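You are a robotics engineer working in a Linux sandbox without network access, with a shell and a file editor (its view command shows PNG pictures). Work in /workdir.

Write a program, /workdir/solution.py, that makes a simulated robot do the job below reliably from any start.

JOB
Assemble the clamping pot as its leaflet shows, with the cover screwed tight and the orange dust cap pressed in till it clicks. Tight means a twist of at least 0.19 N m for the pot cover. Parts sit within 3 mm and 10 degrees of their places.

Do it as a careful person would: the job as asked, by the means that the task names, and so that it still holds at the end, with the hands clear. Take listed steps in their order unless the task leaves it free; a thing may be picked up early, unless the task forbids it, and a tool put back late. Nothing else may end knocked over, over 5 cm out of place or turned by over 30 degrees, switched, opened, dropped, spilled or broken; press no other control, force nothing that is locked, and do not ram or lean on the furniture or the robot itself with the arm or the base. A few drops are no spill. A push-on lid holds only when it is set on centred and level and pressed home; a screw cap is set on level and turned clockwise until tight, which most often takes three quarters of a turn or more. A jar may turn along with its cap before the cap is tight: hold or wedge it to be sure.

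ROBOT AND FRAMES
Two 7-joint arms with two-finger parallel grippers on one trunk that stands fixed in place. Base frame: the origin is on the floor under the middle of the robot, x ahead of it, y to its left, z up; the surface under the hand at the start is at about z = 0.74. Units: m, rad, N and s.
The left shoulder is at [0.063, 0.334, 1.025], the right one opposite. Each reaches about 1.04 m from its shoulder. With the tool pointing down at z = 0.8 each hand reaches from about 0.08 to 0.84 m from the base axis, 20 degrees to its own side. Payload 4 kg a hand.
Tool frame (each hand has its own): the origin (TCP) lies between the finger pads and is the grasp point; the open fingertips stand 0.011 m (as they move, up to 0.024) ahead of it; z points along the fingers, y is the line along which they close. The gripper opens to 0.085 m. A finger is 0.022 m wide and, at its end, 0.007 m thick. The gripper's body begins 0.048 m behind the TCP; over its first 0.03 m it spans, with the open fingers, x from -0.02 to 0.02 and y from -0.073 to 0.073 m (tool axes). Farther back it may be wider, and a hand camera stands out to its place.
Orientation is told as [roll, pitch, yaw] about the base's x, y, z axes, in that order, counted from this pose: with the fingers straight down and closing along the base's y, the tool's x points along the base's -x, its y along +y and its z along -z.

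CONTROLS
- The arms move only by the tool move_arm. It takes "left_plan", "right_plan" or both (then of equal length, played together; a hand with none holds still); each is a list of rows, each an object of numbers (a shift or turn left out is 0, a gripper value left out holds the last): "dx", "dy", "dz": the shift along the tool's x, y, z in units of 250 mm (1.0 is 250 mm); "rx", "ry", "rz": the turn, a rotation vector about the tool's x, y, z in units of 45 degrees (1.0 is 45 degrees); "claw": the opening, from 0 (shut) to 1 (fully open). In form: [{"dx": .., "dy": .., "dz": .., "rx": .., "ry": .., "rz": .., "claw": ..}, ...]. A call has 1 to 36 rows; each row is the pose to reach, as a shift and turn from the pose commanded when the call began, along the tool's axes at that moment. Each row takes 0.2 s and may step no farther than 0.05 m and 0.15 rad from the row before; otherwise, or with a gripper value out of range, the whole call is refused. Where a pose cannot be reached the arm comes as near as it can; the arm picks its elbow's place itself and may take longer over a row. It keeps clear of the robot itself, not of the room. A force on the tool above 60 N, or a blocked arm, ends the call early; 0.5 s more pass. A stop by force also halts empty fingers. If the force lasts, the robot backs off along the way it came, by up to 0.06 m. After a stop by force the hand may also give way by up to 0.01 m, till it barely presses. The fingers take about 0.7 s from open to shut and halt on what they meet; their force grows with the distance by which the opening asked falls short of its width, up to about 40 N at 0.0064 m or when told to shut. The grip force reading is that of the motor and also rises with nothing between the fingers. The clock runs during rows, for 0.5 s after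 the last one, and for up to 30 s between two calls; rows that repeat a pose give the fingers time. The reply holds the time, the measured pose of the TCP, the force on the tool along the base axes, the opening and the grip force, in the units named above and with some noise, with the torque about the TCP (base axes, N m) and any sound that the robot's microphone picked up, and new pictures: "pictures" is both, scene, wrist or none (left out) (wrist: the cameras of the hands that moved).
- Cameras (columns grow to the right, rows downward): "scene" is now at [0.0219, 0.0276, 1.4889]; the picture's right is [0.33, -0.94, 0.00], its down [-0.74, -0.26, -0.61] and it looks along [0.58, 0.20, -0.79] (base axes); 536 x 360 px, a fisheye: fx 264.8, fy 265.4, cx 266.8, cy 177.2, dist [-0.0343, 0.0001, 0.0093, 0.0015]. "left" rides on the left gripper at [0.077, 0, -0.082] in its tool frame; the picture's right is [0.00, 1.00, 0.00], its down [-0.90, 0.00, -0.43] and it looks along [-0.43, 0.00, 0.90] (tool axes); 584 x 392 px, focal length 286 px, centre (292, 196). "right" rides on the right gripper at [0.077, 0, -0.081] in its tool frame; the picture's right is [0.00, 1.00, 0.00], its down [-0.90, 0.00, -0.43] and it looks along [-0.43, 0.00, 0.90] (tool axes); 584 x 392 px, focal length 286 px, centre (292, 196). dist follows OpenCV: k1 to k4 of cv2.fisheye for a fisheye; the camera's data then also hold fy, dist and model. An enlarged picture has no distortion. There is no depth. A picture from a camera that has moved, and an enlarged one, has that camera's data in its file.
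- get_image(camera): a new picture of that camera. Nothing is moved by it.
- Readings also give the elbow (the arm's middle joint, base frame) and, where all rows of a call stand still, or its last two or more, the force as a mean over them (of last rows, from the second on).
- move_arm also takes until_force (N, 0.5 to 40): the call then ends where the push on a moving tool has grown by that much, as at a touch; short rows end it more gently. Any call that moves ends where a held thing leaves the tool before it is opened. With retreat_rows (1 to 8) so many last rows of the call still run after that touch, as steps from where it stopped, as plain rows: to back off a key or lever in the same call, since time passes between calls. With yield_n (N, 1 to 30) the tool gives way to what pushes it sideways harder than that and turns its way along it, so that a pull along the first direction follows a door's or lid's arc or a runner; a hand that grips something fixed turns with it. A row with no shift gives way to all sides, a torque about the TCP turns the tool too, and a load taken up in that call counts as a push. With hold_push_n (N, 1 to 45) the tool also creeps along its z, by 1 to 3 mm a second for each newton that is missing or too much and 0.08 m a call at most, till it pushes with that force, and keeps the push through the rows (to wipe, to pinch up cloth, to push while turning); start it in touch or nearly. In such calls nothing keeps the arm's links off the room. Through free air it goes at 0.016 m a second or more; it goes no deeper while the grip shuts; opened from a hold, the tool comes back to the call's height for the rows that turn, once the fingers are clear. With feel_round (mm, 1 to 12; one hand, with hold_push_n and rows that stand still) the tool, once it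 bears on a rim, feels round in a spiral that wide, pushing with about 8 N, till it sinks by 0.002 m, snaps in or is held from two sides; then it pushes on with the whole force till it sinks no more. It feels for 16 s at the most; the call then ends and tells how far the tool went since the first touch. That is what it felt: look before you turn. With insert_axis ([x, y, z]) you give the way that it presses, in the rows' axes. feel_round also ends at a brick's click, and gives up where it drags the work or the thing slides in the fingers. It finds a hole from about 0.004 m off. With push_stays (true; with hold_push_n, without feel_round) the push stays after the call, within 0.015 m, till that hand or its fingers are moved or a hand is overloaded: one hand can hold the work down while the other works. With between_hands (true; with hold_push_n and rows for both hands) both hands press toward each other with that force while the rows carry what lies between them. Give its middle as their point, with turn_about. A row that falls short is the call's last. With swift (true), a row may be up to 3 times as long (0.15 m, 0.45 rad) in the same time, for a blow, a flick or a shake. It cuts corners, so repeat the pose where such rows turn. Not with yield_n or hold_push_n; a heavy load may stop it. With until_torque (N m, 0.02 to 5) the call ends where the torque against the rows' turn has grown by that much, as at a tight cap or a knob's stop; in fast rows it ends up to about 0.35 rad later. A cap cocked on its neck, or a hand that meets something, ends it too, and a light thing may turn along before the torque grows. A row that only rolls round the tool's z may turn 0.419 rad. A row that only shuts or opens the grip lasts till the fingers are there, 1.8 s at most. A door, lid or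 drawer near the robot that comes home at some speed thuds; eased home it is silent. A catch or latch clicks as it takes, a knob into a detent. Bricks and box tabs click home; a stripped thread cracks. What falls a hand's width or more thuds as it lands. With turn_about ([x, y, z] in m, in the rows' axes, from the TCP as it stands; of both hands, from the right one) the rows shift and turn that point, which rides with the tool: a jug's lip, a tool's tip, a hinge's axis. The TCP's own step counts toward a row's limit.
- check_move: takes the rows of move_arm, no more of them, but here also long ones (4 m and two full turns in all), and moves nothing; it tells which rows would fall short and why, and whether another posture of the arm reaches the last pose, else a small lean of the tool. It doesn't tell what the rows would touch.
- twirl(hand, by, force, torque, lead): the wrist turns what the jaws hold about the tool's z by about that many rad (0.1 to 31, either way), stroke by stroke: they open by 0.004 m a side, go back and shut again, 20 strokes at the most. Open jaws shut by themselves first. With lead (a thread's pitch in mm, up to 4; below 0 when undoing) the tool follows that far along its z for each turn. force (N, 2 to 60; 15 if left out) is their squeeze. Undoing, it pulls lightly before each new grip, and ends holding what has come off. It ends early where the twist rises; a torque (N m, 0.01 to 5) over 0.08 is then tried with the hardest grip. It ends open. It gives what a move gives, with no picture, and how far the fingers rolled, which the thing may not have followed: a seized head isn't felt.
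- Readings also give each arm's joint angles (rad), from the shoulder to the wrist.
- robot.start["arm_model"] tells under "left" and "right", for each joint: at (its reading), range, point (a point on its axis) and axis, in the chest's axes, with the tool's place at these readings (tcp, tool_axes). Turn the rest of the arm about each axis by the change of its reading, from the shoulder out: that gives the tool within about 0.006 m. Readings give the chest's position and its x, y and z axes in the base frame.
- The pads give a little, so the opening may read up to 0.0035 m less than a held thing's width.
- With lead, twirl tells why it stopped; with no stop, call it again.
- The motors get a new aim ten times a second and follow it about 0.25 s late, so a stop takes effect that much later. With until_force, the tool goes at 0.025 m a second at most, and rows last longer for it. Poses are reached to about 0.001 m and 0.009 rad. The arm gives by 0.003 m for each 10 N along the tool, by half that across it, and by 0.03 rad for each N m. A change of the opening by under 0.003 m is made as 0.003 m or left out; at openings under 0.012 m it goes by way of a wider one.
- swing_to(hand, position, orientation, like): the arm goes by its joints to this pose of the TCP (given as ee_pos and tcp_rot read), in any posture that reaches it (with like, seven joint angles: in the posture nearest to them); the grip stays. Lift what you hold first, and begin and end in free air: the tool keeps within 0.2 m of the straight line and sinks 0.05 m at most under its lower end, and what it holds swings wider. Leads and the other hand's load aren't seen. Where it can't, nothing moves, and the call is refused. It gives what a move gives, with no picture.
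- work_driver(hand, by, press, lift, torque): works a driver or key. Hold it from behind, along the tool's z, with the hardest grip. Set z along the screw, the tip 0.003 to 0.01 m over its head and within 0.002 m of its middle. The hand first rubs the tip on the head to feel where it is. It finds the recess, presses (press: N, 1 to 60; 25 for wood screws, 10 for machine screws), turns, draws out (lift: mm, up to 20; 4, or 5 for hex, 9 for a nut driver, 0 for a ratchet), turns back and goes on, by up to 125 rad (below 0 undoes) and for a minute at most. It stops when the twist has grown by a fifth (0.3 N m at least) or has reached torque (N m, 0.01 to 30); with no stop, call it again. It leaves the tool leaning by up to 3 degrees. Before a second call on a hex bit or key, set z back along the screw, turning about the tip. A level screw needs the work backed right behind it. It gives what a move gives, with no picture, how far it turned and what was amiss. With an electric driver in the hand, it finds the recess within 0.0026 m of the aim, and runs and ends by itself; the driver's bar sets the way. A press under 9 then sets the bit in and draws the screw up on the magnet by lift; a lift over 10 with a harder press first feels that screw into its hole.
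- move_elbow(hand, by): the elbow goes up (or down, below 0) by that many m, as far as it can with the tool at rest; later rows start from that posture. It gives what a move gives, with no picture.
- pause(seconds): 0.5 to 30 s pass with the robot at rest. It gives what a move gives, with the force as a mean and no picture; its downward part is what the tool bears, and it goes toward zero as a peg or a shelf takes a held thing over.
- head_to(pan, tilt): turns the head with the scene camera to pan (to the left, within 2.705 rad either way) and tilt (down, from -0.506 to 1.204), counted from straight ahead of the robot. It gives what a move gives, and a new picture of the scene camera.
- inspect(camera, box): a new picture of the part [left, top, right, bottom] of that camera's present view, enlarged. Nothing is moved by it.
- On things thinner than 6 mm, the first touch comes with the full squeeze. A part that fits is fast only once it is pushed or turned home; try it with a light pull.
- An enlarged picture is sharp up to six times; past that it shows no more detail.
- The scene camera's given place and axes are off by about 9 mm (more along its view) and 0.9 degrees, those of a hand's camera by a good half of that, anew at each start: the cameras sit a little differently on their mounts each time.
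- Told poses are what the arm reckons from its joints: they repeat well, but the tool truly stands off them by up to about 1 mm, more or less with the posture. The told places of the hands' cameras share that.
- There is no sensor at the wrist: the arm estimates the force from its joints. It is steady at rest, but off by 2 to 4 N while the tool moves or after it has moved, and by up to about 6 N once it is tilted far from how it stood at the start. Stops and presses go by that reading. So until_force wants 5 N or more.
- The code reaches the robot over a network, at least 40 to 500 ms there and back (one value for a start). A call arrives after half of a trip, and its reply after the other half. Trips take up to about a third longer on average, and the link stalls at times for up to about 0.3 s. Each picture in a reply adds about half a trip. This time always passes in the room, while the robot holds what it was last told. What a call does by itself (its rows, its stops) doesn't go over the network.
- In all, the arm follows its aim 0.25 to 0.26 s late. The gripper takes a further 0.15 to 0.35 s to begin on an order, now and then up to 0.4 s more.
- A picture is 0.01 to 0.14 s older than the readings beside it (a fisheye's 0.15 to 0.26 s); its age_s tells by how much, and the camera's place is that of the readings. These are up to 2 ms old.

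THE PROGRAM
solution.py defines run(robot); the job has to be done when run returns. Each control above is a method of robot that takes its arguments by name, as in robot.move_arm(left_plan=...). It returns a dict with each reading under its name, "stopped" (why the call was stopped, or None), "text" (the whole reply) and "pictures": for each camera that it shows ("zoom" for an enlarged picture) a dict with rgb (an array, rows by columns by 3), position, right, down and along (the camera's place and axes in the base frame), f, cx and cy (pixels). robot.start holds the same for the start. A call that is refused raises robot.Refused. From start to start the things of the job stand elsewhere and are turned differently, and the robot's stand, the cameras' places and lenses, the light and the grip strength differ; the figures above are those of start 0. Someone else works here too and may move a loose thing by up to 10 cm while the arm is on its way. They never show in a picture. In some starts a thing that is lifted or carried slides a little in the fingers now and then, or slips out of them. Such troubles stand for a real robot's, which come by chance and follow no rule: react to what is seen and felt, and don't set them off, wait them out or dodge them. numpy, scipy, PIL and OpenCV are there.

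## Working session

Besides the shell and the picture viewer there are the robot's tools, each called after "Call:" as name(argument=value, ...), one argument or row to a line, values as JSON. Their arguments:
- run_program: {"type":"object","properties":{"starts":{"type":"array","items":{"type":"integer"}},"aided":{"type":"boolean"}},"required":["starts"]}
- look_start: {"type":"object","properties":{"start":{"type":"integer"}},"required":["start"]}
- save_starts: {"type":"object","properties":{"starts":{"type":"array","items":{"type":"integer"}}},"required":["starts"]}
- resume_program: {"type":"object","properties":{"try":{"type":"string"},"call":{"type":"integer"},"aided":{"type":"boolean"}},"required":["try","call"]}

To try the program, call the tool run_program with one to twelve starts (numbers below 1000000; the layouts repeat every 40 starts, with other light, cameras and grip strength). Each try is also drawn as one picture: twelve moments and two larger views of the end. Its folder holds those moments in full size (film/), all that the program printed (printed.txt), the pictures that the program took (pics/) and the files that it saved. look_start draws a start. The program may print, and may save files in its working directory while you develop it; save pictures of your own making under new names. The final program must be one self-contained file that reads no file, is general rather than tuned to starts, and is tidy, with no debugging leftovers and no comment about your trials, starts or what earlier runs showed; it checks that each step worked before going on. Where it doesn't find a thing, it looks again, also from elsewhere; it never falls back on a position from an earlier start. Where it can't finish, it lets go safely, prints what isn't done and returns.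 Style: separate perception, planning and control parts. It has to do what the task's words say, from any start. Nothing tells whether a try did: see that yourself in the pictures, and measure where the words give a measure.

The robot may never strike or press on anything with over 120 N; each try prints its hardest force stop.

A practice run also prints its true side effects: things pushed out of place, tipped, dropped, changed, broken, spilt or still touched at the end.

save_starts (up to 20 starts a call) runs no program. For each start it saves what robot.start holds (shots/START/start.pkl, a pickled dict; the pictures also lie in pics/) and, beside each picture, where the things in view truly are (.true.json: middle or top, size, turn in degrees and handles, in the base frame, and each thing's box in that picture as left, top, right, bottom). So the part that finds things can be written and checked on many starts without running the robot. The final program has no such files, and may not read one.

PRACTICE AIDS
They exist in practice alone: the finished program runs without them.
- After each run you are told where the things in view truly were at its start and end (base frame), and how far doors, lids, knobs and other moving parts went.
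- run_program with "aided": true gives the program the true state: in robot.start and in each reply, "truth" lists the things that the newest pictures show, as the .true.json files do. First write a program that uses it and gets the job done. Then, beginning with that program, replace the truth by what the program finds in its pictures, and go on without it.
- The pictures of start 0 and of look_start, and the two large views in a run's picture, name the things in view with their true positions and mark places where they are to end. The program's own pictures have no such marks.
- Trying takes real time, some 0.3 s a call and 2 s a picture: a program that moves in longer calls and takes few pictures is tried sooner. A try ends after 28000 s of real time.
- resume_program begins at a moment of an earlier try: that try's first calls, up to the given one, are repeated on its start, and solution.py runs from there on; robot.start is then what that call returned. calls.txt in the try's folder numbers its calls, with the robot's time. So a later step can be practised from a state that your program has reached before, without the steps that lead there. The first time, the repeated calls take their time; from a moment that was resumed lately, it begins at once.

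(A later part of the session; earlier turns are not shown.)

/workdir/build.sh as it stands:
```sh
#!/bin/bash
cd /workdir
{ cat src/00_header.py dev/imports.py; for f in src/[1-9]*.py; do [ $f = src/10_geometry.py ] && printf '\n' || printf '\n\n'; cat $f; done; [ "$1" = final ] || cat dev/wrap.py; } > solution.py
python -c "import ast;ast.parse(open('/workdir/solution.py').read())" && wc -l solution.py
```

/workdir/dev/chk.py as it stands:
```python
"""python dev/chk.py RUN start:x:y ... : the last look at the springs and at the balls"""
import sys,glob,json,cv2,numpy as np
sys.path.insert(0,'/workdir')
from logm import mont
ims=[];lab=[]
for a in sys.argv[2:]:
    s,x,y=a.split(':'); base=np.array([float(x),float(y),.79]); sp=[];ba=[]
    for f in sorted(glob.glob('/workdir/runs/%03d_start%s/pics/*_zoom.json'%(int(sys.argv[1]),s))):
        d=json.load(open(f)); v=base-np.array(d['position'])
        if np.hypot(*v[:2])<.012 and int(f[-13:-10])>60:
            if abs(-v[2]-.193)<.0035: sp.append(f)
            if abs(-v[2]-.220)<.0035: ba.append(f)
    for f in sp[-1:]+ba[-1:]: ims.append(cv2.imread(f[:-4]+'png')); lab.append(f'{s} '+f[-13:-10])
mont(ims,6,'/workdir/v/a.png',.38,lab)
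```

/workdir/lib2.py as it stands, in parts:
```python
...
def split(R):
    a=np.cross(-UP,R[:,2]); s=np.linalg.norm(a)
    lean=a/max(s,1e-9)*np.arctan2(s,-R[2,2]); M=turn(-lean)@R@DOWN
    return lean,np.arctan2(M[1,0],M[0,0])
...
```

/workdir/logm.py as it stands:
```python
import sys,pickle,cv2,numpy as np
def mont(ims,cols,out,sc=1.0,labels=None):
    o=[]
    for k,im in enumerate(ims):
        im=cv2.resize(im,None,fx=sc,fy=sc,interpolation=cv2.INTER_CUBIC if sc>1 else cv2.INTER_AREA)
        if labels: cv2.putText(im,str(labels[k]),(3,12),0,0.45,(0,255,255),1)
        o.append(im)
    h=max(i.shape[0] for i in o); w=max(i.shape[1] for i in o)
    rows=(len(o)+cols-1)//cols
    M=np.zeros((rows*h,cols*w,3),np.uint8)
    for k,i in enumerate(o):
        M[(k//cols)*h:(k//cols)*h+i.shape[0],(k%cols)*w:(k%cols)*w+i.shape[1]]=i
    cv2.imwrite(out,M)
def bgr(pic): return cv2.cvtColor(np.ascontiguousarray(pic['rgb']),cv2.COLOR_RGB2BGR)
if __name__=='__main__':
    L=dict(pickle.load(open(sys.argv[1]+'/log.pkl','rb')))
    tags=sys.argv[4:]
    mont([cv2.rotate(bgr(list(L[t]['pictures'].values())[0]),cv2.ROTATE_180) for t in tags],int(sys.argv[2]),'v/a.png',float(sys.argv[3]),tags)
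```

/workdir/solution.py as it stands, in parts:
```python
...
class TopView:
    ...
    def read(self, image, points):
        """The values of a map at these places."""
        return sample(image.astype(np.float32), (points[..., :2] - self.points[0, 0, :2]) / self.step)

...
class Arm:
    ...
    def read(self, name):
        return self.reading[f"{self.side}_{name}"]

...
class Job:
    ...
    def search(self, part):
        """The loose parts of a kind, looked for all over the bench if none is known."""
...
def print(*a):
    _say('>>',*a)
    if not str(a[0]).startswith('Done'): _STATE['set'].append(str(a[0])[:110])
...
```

Call:
run_program(
  starts=[354,355,356,357,358,359,360,361,362,363,364,365],
)

```text
start 354: the program ran to its end; ended at 801 s after 366 calls; force stops 0; side effects: none; picture: runs/084_start354/film.png
truly, at the start (base frame, m): die spring middle [0.667, 0.113, 0.759], turned -58.0 degrees; die spring middle [0.588, 0.03, 0.759], turned 128.0 degrees; die spring middle [0.5, -0.009, 0.759], turned -178.0 degrees; die spring middle [0.734, 0.282, 0.751], turned -123.0 degrees; pot piston middle [0.609, 0.252, 0.756], turned -155.0 degrees; ball cage middle [0.761, 0.206, 0.753], turned -22.0 degrees; steel ball middle [0.553, 0.06, 0.754], turned -84.0 degrees; steel ball middle [0.531, 0.236, 0.754], turned 135.0 degrees; steel ball middle [0.696, 0.402, 0.746], turned 0.0 degrees; pot cover middle [0.649, -0.368, 0.783], turned 47.0 degrees; dust cap middle [0.528, -0.229, 0.759], turned -139.0 degrees; pot kit board middle [0.62, -0.08, 0.75], turned -90.0 degrees; clamping pot base middle [0.65, -0.08, 0.772], turned -90.0 degrees; sliding jaw middle [0.71, 0.428, 0.751], turned 92.0 degrees; fixed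 jaw middle [0.71, 0.492, 0.751], turned 92.0 degrees; clamping knob middle [0.797, 0.408, 0.758], turned -90.0 degrees
truly, at the end (base frame, m): die spring middle [0.635, -0.094, 0.772], turned -59.0 degrees; die spring middle [0.666, -0.065, 0.772], turned 139.0 degrees; die spring middle [0.635, -0.064, 0.772], turned 101.0 degrees; die spring middle [0.665, -0.095, 0.772], turned -163.0 degrees; pot piston middle [0.65, -0.08, 0.791], turned -105.0 degrees; ball cage middle [0.65, -0.08, 0.799], turned -90.0 degrees; steel ball middle [0.671, -0.081, 0.804], turned -90.0 degrees; steel ball middle [0.64, -0.063, 0.804], turned 25.0 degrees; steel ball middle [0.64, -0.098, 0.804], turned -94.0 degrees; pot cover middle [0.65, -0.08, 0.795], turned 46.0 degrees; dust cap middle [0.65, -0.08, 0.835], turned -139.0 degrees
clean

start 355: the program ran to its end; ended at 882 s after 388 calls; force stops 0; side effects: none; picture: runs/084_start355/film.png
truly, at the start (base frame, m): die spring middle [0.739, 0.139, 0.759], turned 126.0 degrees; die spring middle [0.604, 0.145, 0.759], turned 14.0 degrees; die spring middle [0.731, 0.108, 0.759], turned 54.0 degrees; die spring middle [0.739, 0.227, 0.759], turned -65.0 degrees; pot piston middle [0.654, 0.251, 0.756], turned 8.0 degrees; ball cage middle [0.55, 0.028, 0.753], turned -103.0 degrees; steel ball middle [0.779, 0.184, 0.746], turned 95.0 degrees; steel ball middle [0.768, 0.22, 0.754], turned -47.0 degrees; steel ball middle [0.561, 0.244, 0.754], turned -52.0 degrees; pot cover middle [0.665, -0.209, 0.783], turned 23.0 degrees; dust cap middle [0.451, -0.179, 0.754], turned 105.0 degrees; pot kit board middle [0.62, -0.08, 0.75], turned -90.0 degrees; clamping pot base middle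 [0.65, -0.08, 0.772], turned -90.0 degrees; sliding jaw middle [0.71, 0.428, 0.751], turned 92.0 degrees
truly, at the end (base frame, m): die spring middle [0.634, -0.095, 0.772], turned 166.0 degrees; die spring middle [0.636, -0.065, 0.772], turned -5.0 degrees; die spring middle [0.666, -0.065, 0.772], turned 105.0 degrees; die spring middle [0.665, -0.096, 0.772], turned -94.0 degrees; pot piston middle [0.65, -0.08, 0.791], turned 57.0 degrees; ball cage middle [0.65, -0.08, 0.799], turned -90.0 degrees; steel ball middle [0.671, -0.08, 0.804], turned 91.0 degrees; steel ball middle [0.641, -0.097, 0.804], turned -135.0 degrees; steel ball middle [0.641, -0.062, 0.804], turned -56.0 degrees; pot cover middle [0.65, -0.08, 0.795], turned 23.0 degrees; dust cap middle [0.65, -0.08, 0.835], turned 165.0 degrees
clean

start 356: the program ran to its end; ended at 752 s after 359 calls; force stops 0; side effects: none; picture: runs/084_start356/film.png
truly, at the start (base frame, m): die spring middle [0.444, 0.188, 0.759], turned -44.0 degrees; die spring middle [0.501, 0.044, 0.759], turned 41.0 degrees; die spring middle [0.577, -0.018, 0.759], turned -67.0 degrees; die spring middle [0.417, -0.011, 0.759], turned -120.0 degrees; pot piston middle [0.414, 0.1, 0.756], turned 159.0 degrees; ball cage middle [0.663, 0.037, 0.753], turned -21.0 degrees; steel ball middle [0.449, -0.002, 0.754], turned -55.0 degrees; steel ball middle [0.686, -0.047, 0.746], turned -27.0 degrees; steel ball middle [0.667, 0.025, 0.765], turned -144.0 degrees; pot cover middle [0.61, -0.257, 0.783], turned -71.0 degrees; dust cap middle [0.5, -0.238, 0.759], turned 173.0 degrees; clamping pot base middle [0.55, -0.13, 0.772], turned -90.0 degrees; sliding jaw middle [0.61, 0.378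, 0.751], turned 92.0 degrees; pot kit board middle [0.52, -0.13, 0.75], turned -90.0 degrees; clamping knob middle [0.697, 0.358, 0.758], turned -90.0 degrees; fixed jaw middle [0.61, 0.442, 0.751], turned 92.0 degrees
truly, at the end (base frame, m): die spring middle [0.565, -0.145, 0.772], turned -64.0 degrees; die spring middle [0.535, -0.145, 0.772], turned -54.0 degrees; die spring middle [0.565, -0.115, 0.772], turned -97.0 degrees; pot piston middle [0.55, -0.13, 0.791], turned 158.0 degrees; ball cage middle [0.55, -0.13, 0.799], turned -90.0 degrees; steel ball middle [0.541, -0.112, 0.804], turned -56.0 degrees; steel ball middle [0.541, -0.148, 0.804], turned -27.0 degrees; steel ball middle [0.571, -0.131, 0.804], turned -145.0 degrees; pot cover middle [0.55, -0.13, 0.795], turned -71.0 degrees; dust cap middle [0.55, -0.13, 0.834], turned 174.0 degrees; fixed jaw middle [0.61, 0.442, 0.751], turned 92.0 degrees; sliding jaw middle [0.61, 0.378, 0.751], turned 92.0 degrees
clean

start 357: the program ran to its end; ended at 794 s after 333 calls; force stops 0; side effects: none; picture: runs/084_start357/film.png
truly, at the start (base frame, m): die spring middle [0.622, -0.043, 0.759], turned -71.0 degrees; die spring middle [0.462, -0.058, 0.759], turned -61.0 degrees; die spring middle [0.533, -0.047, 0.759], turned 63.0 degrees; die spring middle [0.579, -0.013, 0.759], turned -75.0 degrees; pot piston middle [0.514, 0.155, 0.756], turned 26.0 degrees; ball cage middle [0.472, 0.04, 0.753], turned -122.0 degrees; steel ball middle [0.531, 0.224, 0.746], turned -67.0 degrees; steel ball middle [0.631, 0.146, 0.766], turned 126.0 degrees; steel ball middle [0.695, 0.132, 0.754], turned -177.0 degrees; pot cover middle [0.584, -0.255, 0.783],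 turned -40.0 degrees; dust cap middle [0.646, -0.4, 0.759], turned 103.0 degrees; sliding jaw middle [0.66, 0.378, 0.751], turned 92.0 degrees; clamping pot base middle [0.6, -0.13, 0.772], turned -90.0 degrees; pot kit board middle [0.57, -0.13, 0.75], turned -90.0 degrees; clamping knob middle [0.747, 0.358, 0.758], turned -90.0 degrees; fixed jaw middle [0.66, 0.442, 0.751], turned 92.0 degrees
truly, at the end (base frame, m): die spring middle [0.615, -0.115, 0.772], turned -63.0 degrees; die spring middle [0.615, -0.145, 0.772], turned -131.0 degrees; die spring middle [0.586, -0.115, 0.772], turned 18.0 degrees; die spring middle [0.585, -0.145, 0.772], turned -66.0 degrees; pot piston middle [0.6, -0.13, 0.791], turned 15.0 degrees; ball cage middle [0.599, -0.129, 0.799], turned -90.0 degrees; steel ball middle [0.589, -0.147, 0.804], turned -36.0 degrees; steel ball middle [0.59, -0.112, 0.804], turned 116.0 degrees; steel ball middle [0.62, -0.129, 0.804], turned 172.0 degrees; pot cover middle [0.6, -0.13, 0.795], turned -40.0 degrees; dust cap middle [0.6, -0.13, 0.834], turned 129.0 degrees; fixed jaw middle [0.66, 0.442, 0.751], turned 92.0 degrees
clean

start 358: the program ran to its end; ended at 672 s after 327 calls; force stops 0; side effects: none; picture: runs/084_start358/film.png
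truly, at the start (base frame, m): die spring middle [0.607, 0.242, 0.759], turned 33.0 degrees; die spring middle [0.655, 0.118, 0.759], turned -2.0 degrees; die spring middle [0.572, 0.206, 0.759], turned 7.0 degrees; die spring middle [0.509, 0.13, 0.759], turned 26.0 degrees; pot piston middle [0.643, 0.042, 0.756], turned 96.0 degrees; ball cage middle [0.456, 0.046, 0.753], turned 57.0 degrees; steel ball middle [0.548, 0.019, 0.754], turned 84.0 degrees; steel ball middle [0.633, 0.203, 0.754], turned -93.0 degrees; steel ball middle [0.621, 0.16, 0.754], turned 139.0 degrees; pot cover middle [0.584, -0.367, 0.783], turned 2.0 degrees; dust cap middle [0.543, -0.257, 0.759], turned -91.0 degrees; clamping pot base middle [0.55, -0.08, 0.772], turned -90.0 degrees; pot kit board middle [0.52, -0.08, 0.75], turned -90.0 degrees; sliding jaw middle [0.61, 0.428, 0.751], turned 92.0 degrees; clamping knob middle [0.697, 0.408, 0.758], turned -90.0 degrees; fixed jaw middle [0.61, 0.492, 0.751], turned 92.0 degrees
truly, at the end (base frame, m): die spring middle [0.565, -0.095, 0.772], turned 3.0 degrees; die spring middle [0.535, -0.065, 0.772], turned -26.0 degrees; die spring middle [0.535, -0.094, 0.772], turned 66.0 degrees; die spring middle [0.565, -0.065, 0.772], turned 85.0 degrees; pot piston middle [0.55, -0.08, 0.791], turned 95.0 degrees; ball cage middle [0.55, -0.081, 0.799], turned 30.0 degrees; steel ball middle [0.571, -0.08, 0.804], turned 83.0 degrees; steel ball middle [0.54, -0.098, 0.804], turned -104.0 degrees; steel ball middle [0.54, -0.063, 0.804], turned 105.0 degrees; pot cover middle [0.55, -0.08, 0.795], turned 0.0 degrees; dust cap middle [0.55, -0.08, 0.834], turned -92.0 degrees; fixed jaw middle [0.61, 0.492, 0.751], turned 92.0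 degrees; sliding jaw middle [0.61, 0.428, 0.751], turned 92.0 degrees
clean

start 359: the program ran to its end; ended at 758 s after 318 calls; force stops 0; side effects: none; picture: runs/084_start359/film.png
truly, at the start (base frame, m): die spring middle [0.572, 0.224, 0.751], turned -154.0 degrees; die spring middle [0.596, -0.05, 0.759], turned -118.0 degrees; die spring middle [0.612, 0.23, 0.751], turned -47.0 degrees; die spring middle [0.578, 0.179, 0.759], turned -175.0 degrees; pot piston middle [0.742, 0.217, 0.755], turned -62.0 degrees; ball cage middle [0.525, -0.011, 0.753], turned 134.0 degrees; steel ball middle [0.551, 0.124, 0.754], turned -59.0 degrees; steel ball middle [0.704, 0.05, 0.766], turned -50.0 degrees; steel ball middle [0.727, -0.024, 0.754], turned -22.0 degrees; pot cover middle [0.572, -0.389, 0.783], turned -163.0 degrees; dust cap middle [0.691, -0.355, 0.759], turned 130.0 degrees; clamping pot base middle [0.65, -0.13, 0.772], turned -90.0 degrees; pot kit board middle [0.62, -0.13, 0.75], turned -90.0 degrees; sliding jaw middle [0.71, 0.378, 0.751], turned 92.0 degrees; fixed jaw middle [0.71, 0.442, 0.751], turned 92.0 degrees; clamping knob middle [0.797, 0.358, 0.758], turned -90.0 degrees
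truly, at the end (base frame, m): die spring middle [0.635, -0.144, 0.772], turned -164.0 degrees; die spring middle [0.666, -0.115, 0.772], turned -82.0 degrees; die spring middle [0.665, -0.145, 0.772], turned -138.0 degrees; die spring middle [0.635, -0.114, 0.772], turned 105.0 degrees; pot piston middle [0.65, -0.13, 0.791], turned -144.0 degrees; ball cage middle [0.65, -0.129, 0.799], turned 150.0 degrees; steel ball middle [0.64, -0.147, 0.804], turned -60.0 degrees; steel ball middle [0.67, -0.13, 0.804], turned -14.0 degrees; pot cover middle [0.65, -0.13, 0.795], turned -152.0 degrees; dust cap middle [0.65, -0.13, 0.834], turned 131.0 degrees
clean

start 360: the program ran to its end; ended at 715 s after 320 calls; force stops 0; side effects: none; picture: runs/084_start360/film.png
truly, at the start (base frame, m): die spring middle [0.501, 0.261, 0.759], turned -99.0 degrees; die spring middle [0.666, 0.214, 0.759], turned -38.0 degrees; die spring middle [0.74, 0.195, 0.759], turned -88.0 degrees; die spring middle [0.723, 0.244, 0.759], turned -19.0 degrees; pot piston middle [0.58, 0.169, 0.756], turned 136.0 degrees; ball cage middle [0.736, 0.13, 0.753], turned 54.0 degrees; steel ball middle [0.672, 0.334, 0.754], turned -143.0 degrees; steel ball middle [0.792, 0.302, 0.746], turned 29.0 degrees; steel ball middle [0.547, 0.278, 0.754], turned 48.0 degrees; pot cover middle [0.633, -0.203, 0.783], turned -130.0 degrees; dust cap middle [0.518, -0.163, 0.759], turned 125.0 degrees; pot kit board middle [0.62, 0.02, 0.75], turned -90.0 degrees; clamping pot base middle [0.65, 0.02, 0.772], turned -90.0 degrees; sliding jaw middle [0.71, 0.528, 0.751], turned 92.0 degrees; clamping knob middle [0.797, 0.508, 0.758], turned -90.0 degrees; fixed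 jaw middle [0.71, 0.592, 0.751], turned 92.0 degrees
truly, at the end (base frame, m): die spring middle [0.665, 0.004, 0.772], turned -140.0 degrees; die spring middle [0.635, 0.035, 0.772], turned -68.0 degrees; die spring middle [0.666, 0.035, 0.772], turned -38.0 degrees; die spring middle [0.634, 0.005, 0.772], turned -128.0 degrees; pot piston middle [0.65, 0.02, 0.791], turned 136.0 degrees; ball cage middle [0.651, 0.019, 0.799], turned 30.0 degrees; steel ball middle [0.64, 0.037, 0.804], turned -143.0 degrees; steel ball middle [0.64, 0.002, 0.804], turned 19.0 degrees; steel ball middle [0.671, 0.02, 0.804], turned 50.0 degrees; pot cover middle [0.65, 0.02, 0.795], turned -131.0 degrees; dust cap middle [0.65, 0.02, 0.834], turned 125.0 degrees
clean

start 361: the program ran to its end; ended at 660 s after 324 calls; force stops 0; side effects: none; picture: runs/084_start361/film.png
truly, at the start (base frame, m): die spring middle [0.722, 0.129, 0.759], turned 50.0 degrees; die spring middle [0.639, 0.112, 0.759], turned 59.0 degrees; die spring middle [0.725, 0.076, 0.759], turned -101.0 degrees; die spring middle [0.642, 0.166, 0.751], turned 20.0 degrees; pot piston middle [0.742, 0.007, 0.756], turned 71.0 degrees; ball cage middle [0.597, -0.07, 0.753], turned 96.0 degrees; steel ball middle [0.654, -0.054, 0.754], turned 168.0 degrees; steel ball middle [0.521, -0.031, 0.754], turned -51.0 degrees; steel ball middle [0.73, -0.094, 0.754], turned 103.0 degrees; pot cover middle [0.481, -0.351, 0.783], turned 53.0 degrees; dust cap middle [0.597, -0.308, 0.761], turned 47.0 degrees; pot kit board middle [0.62, -0.18, 0.75], turned -90.0 degrees; clamping pot base middle [0.65, -0.18, 0.772], turned -90.0 degrees; sliding jaw middle [0.71,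 0.328, 0.751], turned 92.0 degrees
truly, at the end (base frame, m): die spring middle [0.635, -0.195, 0.772], turned 50.0 degrees; die spring middle [0.636, -0.165, 0.772], turned 99.0 degrees; die spring middle [0.666, -0.165, 0.772], turned -63.0 degrees; die spring middle [0.666, -0.195, 0.772], turned 100.0 degrees; pot piston middle [0.65, -0.18, 0.791], turned 70.0 degrees; ball cage middle [0.65, -0.18, 0.799], turned 30.0 degrees; steel ball middle [0.64, -0.197, 0.804], turned -52.0 degrees; pot cover middle [0.65, -0.18, 0.795], turned 52.0 degrees; dust cap middle [0.65, -0.18, 0.834], turned 56.0 degrees
clean

start 362: the program ran to its end; ended at 739 s after 358 calls; force stops 0; side effects: none; picture: runs/084_start362/film.png
truly, at the start (base frame, m): die spring middle [0.554, 0.154, 0.759], turned -91.0 degrees; die spring middle [0.727, 0.029, 0.759], turned 148.0 degrees; die spring middle [0.618, 0.047, 0.759], turned 123.0 degrees; die spring middle [0.614, 0.169, 0.751], turned -81.0 degrees; pot piston middle [0.501, -0.047, 0.756], turned 159.0 degrees; ball cage middle [0.701, 0.177, 0.75], turned -90.0 degrees; steel ball middle [0.697, -0.082, 0.754], turned -31.0 degrees; steel ball middle [0.763, 0.063, 0.754], turned -84.0 degrees; steel ball middle [0.721, 0.102, 0.754], turned -31.0 degrees; pot cover middle [0.726, -0.438, 0.783], turned 161.0 degrees; dust cap middle [0.554, -0.282, 0.759], turned -17.0 degrees; pot kit board middle [0.62, -0.18, 0.75], turned -90.0 degrees; clamping pot base middle [0.65, -0.18, 0.772], turned -90.0 degrees
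truly, at the end (base frame, m): die spring middle [0.635, -0.195, 0.772], turned -91.0 degrees; die spring middle [0.666, -0.165, 0.772], turned 177.0 degrees; die spring middle [0.636, -0.165, 0.772], turned 45.0 degrees; die spring middle [0.666, -0.195, 0.772], turned -161.0 degrees; pot piston middle [0.65, -0.18, 0.791], turned 158.0 degrees; ball cage middle [0.651, -0.18, 0.799], turned 149.0 degrees; steel ball middle [0.641, -0.198, 0.804], turned -103.0 degrees; pot cover middle [0.65, -0.18, 0.795], turned 161.0 degrees; dust cap middle [0.65, -0.18, 0.835], turned -17.0 degrees
Setback: the spring doesn't look as it did from above

start 363: the program ran to its end; ended at 699 s after 331 calls; force stops 0; side effects: none; picture: runs/084_start363/film.png
truly, at the start (base frame, m): die spring middle [0.615, 0.218, 0.751], turned -34.0 degrees; die spring middle [0.695, 0.074, 0.759], turned -116.0 degrees; die spring middle [0.558, -0.045, 0.759], turned 50.0 degrees; die spring middle [0.681, -0.052, 0.759], turned 170.0 degrees; pot piston middle [0.528, 0.145, 0.756], turned 103.0 degrees; ball cage middle [0.711, 0.208, 0.752], turned 109.0 degrees; steel ball middle [0.582, 0.181, 0.754], turned -174.0 degrees; steel ball middle [0.477, -0.024, 0.754], turned 120.0 degrees; steel ball middle [0.683, -0.018, 0.754], turned -61.0 degrees; pot cover middle [0.644, -0.407, 0.783], turned -11.0 degrees; dust cap middle [0.562, -0.381, 0.759], turned 123.0 degrees; clamping pot base middle [0.6, -0.13, 0.772], turned -90.0 degrees; pot kit board middle [0.57, -0.13, 0.75], turned -90.0 degrees; leaflet middle [0.874, -0.295, 0.873], turned -93.0 degrees; sliding jaw middle [0.66, 0.378, 0.751], turned 92.0 degrees
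truly, at the end (base frame, m): die spring middle [0.615, -0.145, 0.772], turned -63.0 degrees; die spring middle [0.585, -0.145, 0.772], turned -104.0 degrees; die spring middle [0.615, -0.115, 0.772], turned 59.0 degrees; pot piston middle [0.6, -0.13, 0.791], turned 92.0 degrees; ball cage middle [0.601, -0.131, 0.799], turned 29.0 degrees; steel ball middle [0.62, -0.131, 0.804], turned -170.0 degrees; steel ball middle [0.59, -0.148, 0.804], turned 120.0 degrees; steel ball middle [0.591, -0.113, 0.804], turned -61.0 degrees; pot cover middle [0.6, -0.13, 0.795], turned 0.0 degrees; dust cap middle [0.6, -0.13, 0.834], turned 133.0 degrees; fixed jaw middle [0.66, 0.442, 0.751], turned 92.0 degrees
clean

start 364: the program ran to its end; ended at 675 s after 339 calls; force stops 0; side effects: none; picture: runs/084_start364/film.png
truly, at the start (base frame, m): die spring middle [0.401, 0.256, 0.759], turned 64.0 degrees; die spring middle [0.539, 0.332, 0.751], turned 67.0 degrees; die spring middle [0.654, 0.058, 0.759], turned -125.0 degrees; die spring middle [0.481, 0.162, 0.759], turned 93.0 degrees; pot piston middle [0.458, 0.27, 0.756], turned 16.0 degrees; ball cage middle [0.607, 0.323, 0.751], turned 149.0 degrees; steel ball middle [0.49, 0.118, 0.754], turned -174.0 degrees; steel ball middle [0.484, 0.134, 0.754], turned -83.0 degrees; steel ball middle [0.587, 0.214, 0.766], turned -3.0 degrees; pot cover middle [0.392, -0.202, 0.783], turned 80.0 degrees; dust cap middle [0.602, -0.284, 0.759], turned 15.0 degrees; clamping pot base middle [0.55, -0.03, 0.772], turned -90.0 degrees; pot kit board middle [0.52, -0.03, 0.75], turned -90.0 degrees; leaflet middle [0.799, -0.166, 0.873], turned -91.0 degrees; sliding jaw middle [0.61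, 0.478, 0.751], turned 92.0 degrees; clamping knob middle [0.697, 0.458, 0.758], turned -90.0 degrees
truly, at the end (base frame, m): die spring middle [0.536, -0.045, 0.772], turned 124.0 degrees; die spring middle [0.565, -0.045, 0.772], turned 34.0 degrees; die spring middle [0.566, -0.015, 0.772], turned -72.0 degrees; die spring middle [0.535, -0.015, 0.772], turned 53.0 degrees; pot piston middle [0.55, -0.03, 0.791], turned 15.0 degrees; ball cage middle [0.55, -0.03, 0.799], turned 31.0 degrees; steel ball middle [0.57, -0.029, 0.804], turned -170.0 degrees; steel ball middle [0.539, -0.013, 0.804], turned -91.0 degrees; steel ball middle [0.54, -0.048, 0.804], turned -7.0 degrees; pot cover middle [0.55, -0.03, 0.795], turned 80.0 degrees; dust cap middle [0.55, -0.03, 0.834], turned 16.0 degrees; fixed jaw middle [0.61, 0.542, 0.751], turned 92.0 degrees; sliding jaw middle [0.61, 0.478, 0.751], turned 92.0 degrees
Setback: the spring doesn't look as it did from above

start 365: the program ran to its end; ended at 585 s after 261 calls; force stops 0; side effects: none; picture: runs/084_start365/film.png
truly, at the start (base frame, m): die spring middle [0.71, 0.141, 0.759], turned -52.0 degrees; die spring middle [0.605, 0.046, 0.759], turned -162.0 degrees; die spring middle [0.453, 0.234, 0.759], turned -136.0 degrees; die spring middle [0.681, 0.228, 0.759], turned -12.0 degrees; pot piston middle [0.518, 0.242, 0.756], turned 111.0 degrees; ball cage middle [0.492, 0.093, 0.753], turned 120.0 degrees; steel ball middle [0.666, 0.284, 0.754], turned -82.0 degrees; steel ball middle [0.644, 0.116, 0.758], turned -12.0 degrees; steel ball middle [0.592, 0.096, 0.754], turned -111.0 degrees; pot cover middle [0.619, -0.309, 0.783], turned 115.0 degrees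; dust cap middle [0.548, -0.189, 0.761], turned -108.0 degrees; sliding jaw middle [0.66, 0.478, 0.751], turned 92.0 degrees; clamping knob middle [0.747, 0.458, 0.758], turned -90.0 degrees; fixed jaw middle [0.66, 0.542, 0.751], turned 92.0 degrees; clamping pot base middle [0.6, -0.03, 0.772], turned -90.0 degrees; pot kit board middle [0.57, -0.03, 0.75], turned -90.0 degrees
truly, at the end (base frame, m): die spring middle [0.586, -0.015, 0.772], turned -72.0 degrees; die spring middle [0.616, -0.015, 0.772], turned -122.0 degrees; die spring middle [0.615, -0.045, 0.772], turned -177.0 degrees; die spring middle [0.584, -0.045, 0.772], turned 47.0 degrees; pot piston middle [0.6, -0.03, 0.791], turned 111.0 degrees; ball cage middle [0.6, -0.031, 0.799], turned 150.0 degrees; steel ball middle [0.59, -0.013, 0.804], turned -151.0 degrees; steel ball middle [0.645, 0.116, 0.758], turned -12.0 degrees; steel ball middle [0.62, -0.031, 0.804], turned -110.0 degrees; pot cover middle [0.619, -0.309, 0.783], turned 115.0 degrees; dust cap middle [0.548, -0.189, 0.761], turned -108.0 degrees; fixed jaw middle [0.66, 0.542, 0.751], turned 92.0 degrees; sliding jaw middle [0.66, 0.478, 0.751], turned 92.0 degrees
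Setback: the part slipped out of the fingers; Setback: there is no way to take the ball; Setback: there is no way to take the ball; Setback: there is no way to take the ball; Setback: there is no way to take the ball; Setback: there is no way to take the ball; Setback: there is no way to take the ball; Setback: there is no way to take the ball; Setback: there is no way to take the ball; Not done: put the three balls into the cage; screw the cover tight; press the dust cap in (there is no way to
```

```bash
cd /workdir && python dev/chk.py 084 356:0.55:-0.13 359:0.65:-0.13 361:0.65:-0.18 362:0.65:-0.18 363:0.6:-0.13; cp v/a.png v/b.png; grep -n "see" runs/084_start365/log.txt | tail -4 | cut -c1-150; ls dev; ls runs | awk -F_ '$2=="start5"||$2=="start45"||$2=="start285"||$2=="start325"||$2=="start205"||$2=="start245"' | tr '\n' ' '
```

```text
144: 521.5 #253   see bal[44.4,146.2,10] q0.7
147: 538.0 #255   see bal[44.2,146,10] q0.7
150: 554.6 #257   see bal[44.3,146.2,10] q0.7
153: 571.4 #259   see bal[44.2,146.1,10] q0.7
allv.sh
arm0.py
base.py
cal.pkl
chk.py
collect.py
data.py
e1.py
e10.py
e11.py
e12.py
e13.py
e14.py
e15.py
e16.py
e17.py
e2.py
e3.py
e4.py
e5.py
e6.py
e7.py
e8.py
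e9.py
ed.py
imports.py
inh.py
last.py
mk_resume.py
reach.py
rv.py
show.py
t_base.py
t_base2.py
t_base3.py
t_cap.py
t_cast.py
t_cov.py
t_cov2.py
t_disc.py
t_disc2.py
t_false.py
t_find.py
t_hand.py
t_lean.py
t_pis.py
t_pis2.py
t_pis3.py
t_plan.py
t_push.py
t_relay.py
t_seat.py
t_seat2.py
t_seat3.py
wrap.py
011_start5 015_start5 016_start5 019_start5 020_start5 021_start5 035_start5 036_start5 037_start5 038_start5 039_start5 040_start5 041_start5 042_start5 043_start45 044_start45 045_start5 046_start5 047_start5 048_start5 050_start5 051_start5 072_start285 079_start325 
```

View /workdir/v/b.png

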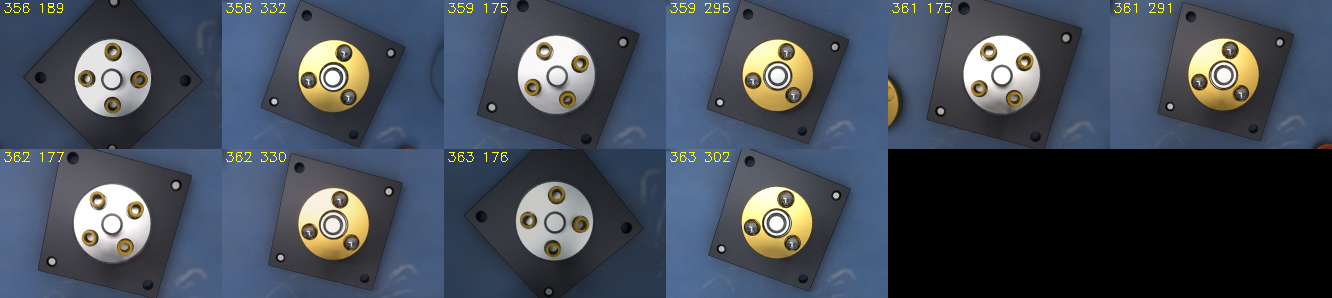

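```bash
cd /workdir && for r in 011 015 016 019 020 021 035 036 037 038 039 040 041 042 045 046 047 048 050 051; do d=runs/${r}_start5; echo "== $r $(wc -l < $d/calls.txt) calls"; head -c 420 $d/printed.txt | tr '\n' '|'; echo; done; wc -l dev/e*.py | tail -20
```

```text
== 011 79 calls
SHORT left [-1.12078785e-02 -1.20047266e-02 -1.00000000e-04] [3.061, -0.934, 1.566, 1.445, 0.942, 1.648, -0.845]|SHORT left [-0.16381115  0.02812967 -0.04336122] [3.06, -0.941, 1.569, 1.435, 0.946, 1.642, -0.833]|SHORT left [ 0.06936939  0.13989003 -0.13727048] [3.061, -0.935, 1.59, 1.426, 0.941, 1.63, -0.789]|SHORT left [-0.15840601  0.02545033 -0.13627048] [3.063, -0.939, 1.593, 1.422, 0.942, 1.63, -0.785]|SHORT le
== 015 302 calls
Setback: the part slipped out of the fingers; Setback: the fingers closed to 22 mm on the ball; Setback: the fingers closed to 22 mm on the ball; Setback: the fingers closed to 22 mm on the ball; Setback: the fingers closed to 22 mm on the ball; Setback: the fingers closed to 22 mm on the ball; Setback: the fingers closed to 22 mm on the ball; Not done: put the three balls into the cage; screw the cover tight; press 
== 016 251 calls
start z 792.7 w 22.4 [0.0, 0.4, -1.8] 0.1 |touch z 783.9 w 18.4 [-1.1, 1.1, 0.2] 0.0 eft hand): the force on the tool changed by as muc|push z 783.8 w 18.4 [-1.1, 1.1, 1.6] 0.1 |shut z 783.9 w 9.6 [-0.9, 0.3, 1.5] 1.3 |lift z 796.5 w 8.8 [-0.9, 0.1, -0.1] 0.2 |touch z 783.8 w 17.6 [-1.6, -0.3, -0.4] 0.0 eft hand): the force on the tool changed by as muc|push z 783.7 w 17.6 [-2.9, 0.2, 3.6] 0.0 |shut z 784.0 w 12.5 [0
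== 019 55 calls
p0 h-1.0 w9.6/6N -> 9.6/5N | CRASH ^^^^^^^^^^^^^^^^^^^^^^^^^^^^^^^^^^^^^^^^^^^^^^^^^^^^^^^^^^^^^^^|  File "solution.py", line 1279, in follow|    stopped = self.play(poses + poses[-1:] * 2, width)|  File "solution.py", line 1274, in play|    raise Setback(f"the {self.side} arm fell short")|<run_path>.Setback: the left arm fell short||
== 020 166 calls
|p0 touch -0.9 | h-1.6 w12.0/18N -> 12.0/18N | h0.2 w0.0/2N -> 0.0/1N | h5.5 w8.0/4N -> 8.0/5N | h5.4 w8.0/5N -> 7.7/4N | |p30 touch 11.4 | h-0.9 w6.4/0N -> 6.4/0N | h-0.3 w7.2/0N -> 7.2/0N | h0.8 w6.4/0N -> 6.4/0N | h3.0 w6.4/0N -> 6.4/0N | CRASH ^^^^^^^^^^^^^^^^^^^^^^^^^^^^^^^^^^^^^^^^^^^^^^^^^^^^^^^^^^^^^^^|  File "solution.py", line 1279, in follow|    stopped = self.play(poses + poses[-1:] * 2, width)|  File "so
== 021 270 calls
side4 [-3.2 -8.9] [2. 2.] 758/31/-12 |  [-5.1 -8.2] [-0.  1.] 758/34/-23 |  [-5.9 -5.3] [-0.  0.] 758/34/-23 |  [-5.6 -3.6] [-0. -1.] 758/34/-23 |  [-6.4 -1.4] [-0. -3.] 758/34/-23 | |side6 [-5.2 -8.9] [2. 2.] 758/34/-24 |  [-6.1 -8.1] [1. 0.] 758/48/-26 |  [-7.9 -6.2] [ 1. -1.] 758/51/-28 |  [-8.  -3.7] [-0. -1.] 758/51/-28 |  [-9.1 -1.9] [-0. -2.] 758/51/-28 | |side10 [-6.2 -9. ] [4. 3.] 758/52/-28 |  [-6.7 -8.2] [
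== 035 117 calls
touch -0.6 #43 ball[-0.8, 0.9, -2.0] w17.6 g1 tipz0.0 F[-1, -1, 0]|w10 #49 ball[0.2, 0.9, -2.0] w17.6 g0 tipz0.0 F[-1, -1, 0]|  shut #51 ball[0.2, 0.9, -2.0] w9.6 g0 tipz0.2 F[0, -1, 0]|  up #53 ball[0.2, 0.9, -2.0] w9.1 g0 tipz1.3 F[0, -1, 0]|  up #55 ball[0.2, 0.9, -2.0] w9.1 g0 tipz4.9 F[0, -2, 0]|w8 #65 ball[0.2, 0.9, -2.0] w18.4 g0 tipz0.1 F[0, -1, 0]|  shut #67 ball[0.2, 0.9, -2.0] w9.1 g1 tipz0.4 F[0, -2, 1]| 
== 036 132 calls
|w 0 d 2 touch -0.5 b-1,-2/31 e-8.7,0.0 F1,2| b1,-2/37 e-3.3,0.2 F-1,-2| b1,-2/43 e-2.6,1.3 F-1,-1| b1,-2/50 e-0.9,4.1 F-0,-0| b1,-2/50 e0.1,7.0 F-1,-1| b1,-2/50 e3.4,8.9 F1,-1| b1,-2/50 e7.4,9.1 F0,0| b1,-2/50 e11.7,8.5 F0,-1| b1,-2/50 e11.6,28.4 F1,-1|||w 0 d 4 touch -0.6 b1,-2/50 e-9.0,0.0 F-0,-0| b1,-2/53 e-2.9,0.4 F-4,-0| b1,-1/57 e-2.6,1.5 F-3,-0| b1,-2/75 e1.0,3.7 F0,1| b1,-2/75 e2.1,6.2 F0,-1| b1,-2/75 e4.9,7
== 037 143 calls
0 0 0 touch -0.74 1.0 | 0 15 0 touch -0.72 -0.0 | 0 35 0 touch -0.71 0.0 | 0 -35 0 touch 1.15 3.0 | 0 0 15 touch -1.54 0.0 | 0 0 35 touch -2.40 -0.0 | 0 0 -35 touch -2.02 -0.0 | 0 25 25 touch -2.04 0.0 | 0 0 0 touch -0.70 -0.0 | 0.012 0 0 touch -0.47 -0.0 | 0.04 0 0 touch -0.63 -1.0 | |over -1.5 -> -1.0 z -5.0 | over -0.5 -> -0.7 z -4.4 | over 0.5 -> -0.4 z -4.7 | over 1.5 -> 0.1 z -2.1 | over 2.5 -> 2.1 z -0.8 | ove
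== 038 156 calls
|w 0 d 3 40 0 touch -0.6 b1,-2/31 e-10.7,0.0 F-1,1| b1,-2/30 e-6.3,-0.0 F-6,5| b1,-2/30 e-6.3,-0.0 F-7,3| b1,-2/30 e-6.2,0.1 F-7,2| b1,-2/37 e-4.7,1.9 F-6,2| b1,-2/41 e-1.6,3.6 F-3,4| b1,-2/42 e0.7,4.7 F0,0| b1,-2/42 e1.7,6.2 F0,0| b1,-2/42 e4.1,7.1 F-1,-1| b1,-2/42 e7.4,8.1 F-2,-1| b1,-2/42 e9.5,7.0 F-1,1| b1,-2/42 e9.8,27.4 F-0,0|||w 0 d 3 40 12 touch -0.2 b1,-2/42 e-10.7,0.0 F-1,1| b1,-2/43 e-6.8,-0.9 F-7,2| b1,-2
== 039 151 calls
|w 0 d 3 30 15 touch -0.3 b1,-2/31 e-10.3,-0.0 F-0,1| b1,-2/31 e-6.1,-0.9 F-6,3| b1,-2/31 e-6.1,-0.2 F-6,1| b1,-1/31 e-5.3,1.3 F-6,0| b1,-1/32 e-5.0,2.2 F-6,0| b0,-2/38 e-0.3,3.9 F-1,1| b0,-2/39 e0.7,5.9 F1,-1| b0,-2/39 e2.5,8.0 F-1,-1| b0,-2/39 e5.8,9.2 F-2,-2| b0,-2/39 e9.6,8.0 F-0,-1| b0,-2/39 e9.7,28.2 F-2,-1|||w 0 d 3 22 15 touch -0.4 b0,-2/39 e-10.4,0.0 F-1,0| b1,-2/44 e-5.6,-0.9 F-5,2| b1,-2/46 e-5.5,-0.5 F-6,
== 040 173 calls
1.6 3 30 15 1 [-6.4 -1. ] b[0.0, 1.0, -2.0]/49|1.6 3 30 15 3 [-6.4 -1.1] b[0.0, -0.0, -2.0]/78|1.6 5 30 15 2 [-6.5 -0.8] b[0.0, 1.0, -2.0]/107|1.6 1.8 30 15 2 [-6.4 -0.8] b[0.0, -0.0, -2.0]/157|1.6 3 33 20 2 [-6.6 -1.1] b[0.0, 1.0, -2.0]/150|1.6 3 27 20 2 [-6.1 -0.9] b[0.0, 1.0, -2.0]/108|1.6 7 27 20 2 [-6.  -0.9] b[0.0, -0.0, -2.0]/76|1.6 3 30 20 6 [-6.  -1.1] b[0.0, 1.0, -2.0]/37|3.1 3 30 20 2 [-5.9 -1. ] b[0.0, -0
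== 041 154 calls
|p0 touch -0.9 | h-0.7>-0.6 w11.5 -> 11.5 | h0.7>5.3 w0.0 -> 0.0 | h0.4>5.4 w0.0 -> 0.0 | h1.7>5.1 w0.0 -> 0.0 | h1.7>5.2 w0.0 -> 0.0 | h2.1>5.3 w0.0 -> 0.0 | h2.7>5.5 w0.0 -> 0.0 | CRASH p[2],.7*MM,6); arm.play([arm.aim]*2)|                                                                                                       ~~~~~~~~^^^^^^^^^^^^^|  File "solution.py", line 1449, in play|    raise Cramped(f"the {self
== 042 197 calls
1.6 3 30 20 1.2 10 3.6 [-6.4 -1.1] 13.0 b[0.0, 1.0, -2.0]/46 [-3.7  2.1] b[0.0, 1.0, -2.0]/56|1.6 3 26 20 1.2 10 3.6 [-6.2 -1. ] 12.0 b[0.0, 1.0, -1.0]/72 [-5.4  2.3] b[0.0, 1.0, -2.0]/90|1.6 3 22 20 1.2 10 3.6 [-6.  -1.2] 14.0 b[0.0, 1.0, 0.0]/109 [-5.1  2.6] b[0.0, 1.0, -2.0]/122|1.6 3 30 20 1.2 10 4.8 [-6.9 -1.1] 14.0 b[0.0, 1.0, -1.0]/141 [-5.6  2.1] b[0.0, -0.0, -2.0]/155|1.6 3 30 20 1.2 10 2.4 [-6.  -1.3] 14.0 
== 045 145 calls
b[-0.0, 1.0, -2.0]/32 [-6.3 -0.8] | [-0,1,-2]/31 -6.0,-0.1,0.5 F-7,-0 | [-0,1,-2]/31 -6.0,-0.2,0.4 F-7,-0 | [-0,1,-1]/32 -5.7,0.7,0.9 F-7,1 | [-0,1,-1]/32 -5.7,0.9,0.9 F-6,1 | [-0,1,-1]/32 -5.5,1.1,0.9 F-6,1 | [-0,1,-1]/33 -5.2,2.0,0.9 F-7,1 | [-0,1,-2]/41 -4.9,2.4,1.1 F-5,2 | [-0,1,-2]/42 -3.5,2.3,1.4 F-4,2 | [-0,1,-2]/48 -2.9,2.7,1.7 F-3,1 | [-0,1,-2]/49 -2.7,2.8,1.7 F-3,1 | [-0,1,-2]/54 -1.7,3.1,1.3 F-3,1 | [-0,0,
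== 046 239 calls
41 64 103 153 149 119 75 39 68 109 143 141 87 44 10 39    the left arm fell short b[-1.0, 1.0, -2.0]/39|   the left arm fell short b[-1.0, 1.0, -2.0]/39|   the left arm fell short b[-1.0, 1.0, -2.0]/39|   the left arm fell short b[-1.0, 1.0, -2.0]/39|clean|
== 047 45 calls
CRASH eback (most recent call last):|  File "solution.py", line 2039, in run|    try: _run(_Robot(robot))|         ~~~~^^^^^^^^^^^^^^^|  File "solution.py", line 2065, in _run|    path=path[::int(st/.2)]+path[-1:]|                    ~~^~~|TypeError: unsupported operand type(s) for /: 'tuple' and 'float'||
== 048 284 calls
49 101 153 170 176 116 55 46 59 81 91 102 143 166 145 116 84 57 clean|
== 050 221 calls
|p 76 right 160 [1.347 0.003]|s4 w9.5 pr0.0: touch 1.2 1.7 F4 shut w9.9 z2.1 g0 -> w9.9 z9.8 [-1.0, 1.0, -2.0]|s4 w8.5 pr0.0: touch 1.7 2.1 F7 shut w8.3 z2.1 g0 -> w8.3 z9.8 [-1.0, 1.0, -2.0]|the part slipped out s4 w0.0 pr0.0: touch 1.7 2.1 F4 shut w0.0 z2.9 g14 -> w0.0 z8.5 [-1.0, -0.0, -2.0]|s3 w9.0 pr1.0: touch 1.1 1.3 F5 shut w9.9 z1.8 g0 -> w9.9 z7.7 [-1.0, -0.0, -2.0]|s6 w9.0 pr1.0: touch 1.7 1.7 F6 shut w9.9 
== 051 387 calls
|p 75 right 160 [1.332 0.008]|s4 w9.3 pr0.0: touch -0.2 0.4 F4 shut w9.6 z0.7 g1 -> w9.6 z8.0 [0.0, 1.0, -2.0]|s4 w8.3 pr0.0: touch -0.2 -0.1 F4 shut w9.6 z0.3 g1 -> w8.0 z7.7 [0.0, 1.0, -2.0]|s3 w8.8 pr0.0: touch -0.1 0.3 F2 shut w9.6 z0.5 g0 -> w9.1 z7.6 [-1.0, -0.0, -2.0]|s5 w8.8 pr0.5: touch 0.0 0.1 F5 shut w9.1 z0.3 g0 -> w8.8 z7.5 [0.0, 1.0, -2.0]|the part slipped out s4 w7.0 pr1.5: touch -0.1 0.0 F5 shut w0.0 
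   27 dev/e1.py
   33 dev/e10.py
   29 dev/e11.py
   36 dev/e12.py
   12 dev/e13.py
   21 dev/e14.py
    5 dev/e15.py
    4 dev/e16.py
   20 dev/e17.py
   24 dev/e2.py
   10 dev/e3.py
   14 dev/e4.py
   24 dev/e5.py
   31 dev/e6.py
   21 dev/e7.py
   29 dev/e8.py
   25 dev/e9.py
    7 dev/ed.py
  372 total
```

```bash
cd /workdir && ./build.sh final && awk 'length>120' solution.py; python -m pyflakes solution.py 2>&1 | head; python - <<'EOF'
import ast,re
s=open('/workdir/solution.py').read(); t=ast.parse(s)
names=[n.name for n in ast.walk(t) if isinstance(n,(ast.FunctionDef,ast.ClassDef))]
names+=[x.id for n in t.body if isinstance(n,ast.Assign) for tg in n.targets for x in ast.walk(tg) if isinstance(x,ast.Name)]
names+=[a.asname or a.name for n in t.body if isinstance(n,(ast.Import,ast.ImportFrom)) for a in n.names]
print('unused:',[n for n in names if len(re.findall(r'\b'+n+r'\b',s))<2])
print([l.strip() for l in s.split('\n') if re.search(r'open\(|pickle|truth|start \d|trial|debug|TODO|imwrite',l)])
print([l.strip() for l in s.split('\n') if '#' in l and '====' not in l])
EOF
sed -n 1,130p solution.py; cp solution.py /tmp/final_v5.py
```

```text
2135 solution.py
python3.13: No module named pyflakes
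unused: ['run', '__matmul__']
['def lanes_into_the_open(bench, seen):', 'for lane, arm, lean in product(lanes_into_the_open(bench, seen), arms, (0, 0.2, 0.4)):']
['# Geometry', '# The kit: shapes and measures', "# The base and the board share their origin: the middle of the base's underside.", '# The angles from upright at which a part rests once it has fallen over.', "# Where the middles of the parts belong (m): in the base's axes, the balls in the cage's.", '# Perception: pictures, and fitting shapes to them', '# Colours as ranges of the two tints.', '# Perception: finding the board and the parts', '# For each disc: the height of its face, the circles on it, its colour, where that shows (mm), and the least fit.', '# Planning: reach, clearance, grips and ways', '# Cross sections of a finger (mm): distance from its tip, thickness, half width.', '# Cross sections of the body, the wrist and the camera (mm, tool axes): half sides, z and middle.', "# The fingertips' way with a fold of cloth (mm, beyond the ball and up): pinch, sweep out, lift, draw back, lay down.", '# For a fallen part: the grips that stand it up, and those that lay it down elsewhere.', '# Let go a little higher, a ball leaves the hand room to lean towards a far pocket.', '# Control: one arm with its gripper and camera', '# The job', "# Where the hands' cameras look for parts, in the base's axes: first over the board, then round it.", '# Where they look, from low down and in which direction, for a ball that has rolled under something.', '# ---- Getting about', '# ---- Looking', '# ---- Getting ready', '# ---- Moving one part', '# ---- The steps of the leaflet']
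"""Assembles the clamping pot: four springs, piston, cage, three balls, cover and dust cap.

The head camera finds the kit's board. Each hand's camera is then calibrated on the pot's
base, finds the parts, measures each one just before it is gripped and again in the fingers,
and checks it once it is in place. Grips and ways are planned against a model of the bench.
"""

from contextlib import suppress
from functools import cache, cached_property, partial
from itertools import product
from typing import Callable, NamedTuple

import cv2
import numpy as np
from scipy.spatial.transform import Rotation

# ======================================================================================
# Geometry
# ======================================================================================

UP = np.array([0.0, 0.0, 1.0])
POINTING_DOWN = np.diag([-1.0, 1.0, -1.0])


def turn(vector):
    """Rotation matrix of a rotation vector."""
    return cv2.Rodrigues(np.array(vector, float))[0]


def wrap(angle, period=2 * np.pi):
    return (angle + period / 2) % period - period / 2


def unit(vector):
    return np.asarray(vector, float) / (np.linalg.norm(vector, axis=-1, keepdims=True) + 1e-12)


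def heading(angle):
    return np.array([np.cos(angle), np.sin(angle), 0.0])


def bearing(vector):
    return float(np.arctan2(vector[1], vector[0]))


def gap(a, b):
    """Distance of two points as seen from above."""
    return float(np.hypot(a[0] - b[0], a[1] - b[1]))


def cross(a, b):
    return np.array([a[1] * b[2] - a[2] * b[1], a[2] * b[0] - a[0] * b[2], a[0] * b[1] - a[1] * b[0]])


def arc_between(a, b):
    """Rotation vector of the shortest turn from direction a to direction b."""
    across = cross(a, b)
    return unit(across) * np.arctan2(np.linalg.norm(across), np.dot(a, b))


def angle_between(axes, other):
    """Angle of the turn from one set of axes to another."""
    return float(np.arccos(min(1.0, max(-1.0, (np.sum(axes * other) - 1) / 2))))


def attitude(yaw, pitch=0.0):
    """Tool axes; the camera looks towards `yaw`, and a positive pitch lifts its side."""
    return turn([0, 0, yaw]) @ turn([0, pitch, 0]) @ POINTING_DOWN


def tipped(tilt, yaw):
    """Axes whose z leans from the vertical towards `yaw`."""
    return turn(tilt * heading(yaw + np.pi / 2))


def lean_and_yaw(axes):
    """Splits tool axes into a lean from the vertical (rotation vector) and a yaw."""
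    lean = arc_between(-UP, axes[:, 2])
    return lean, bearing((turn(-lean) @ axes @ POINTING_DOWN)[:, 0])


class Pose:
    """A rigid placement: origin p and axes R."""

    def __init__(self, p=(0.0, 0.0, 0.0), R=None):
        self.p = np.array(p, float)
        self.R = np.eye(3) if R is None else np.array(R, float)

    def __matmul__(self, other):
        return Pose(self.p + self.R @ other.p, self.R @ other.R)

    def inverse(self):
        return Pose(-self.R.T @ self.p, self.R.T)

    def apply(self, points):
        return np.asarray(points, float) @ self.R.T + self.p

    def local(self, points):
        return (np.asarray(points, float) - self.p) @ self.R

    def shifted(self, by):
        return Pose(self.p + by, self.R)

    def raised(self, by):
        return self.shifted(UP * by)

    def at_height(self, z):
        return self.raised(z - self.p[2])

    @property
    def axis(self):
        return self.R[:, 2]

    @property
    def yaw(self):
        return bearing(self.R[:, 0])

    @property
    def tilt(self):
        """Angle between the z axis and the vertical, whichever way it points."""
        return float(np.arccos(min(1.0, abs(self.R[2, 2]))))




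# ======================================================================================
# The kit: shapes and measures
# ======================================================================================

MM = 0.001
```

```bash
cd /workdir && python - <<'EOF'
import glob
for f in glob.glob('src/[1-9]*.py'):
    s=open(f).read(); open(f,'w').write(s.strip('\n')+'\n')
EOF
./build.sh final && python - <<'EOF'
import re
s=open('/workdir/solution.py').read(); print('runs of 3+ blank lines:',len(re.findall(r'\n{4,}',s)),'trailing ws:',len(re.findall(r' +\n',s)))
EOF
cp solution.py /tmp/final_v5.py; md5sum solution.py
```

```text
2133 solution.py
runs of 3+ blank lines: 0 trailing ws: 0
4aa7f2f845db1e4c188c51fd1a965204  solution.py
```

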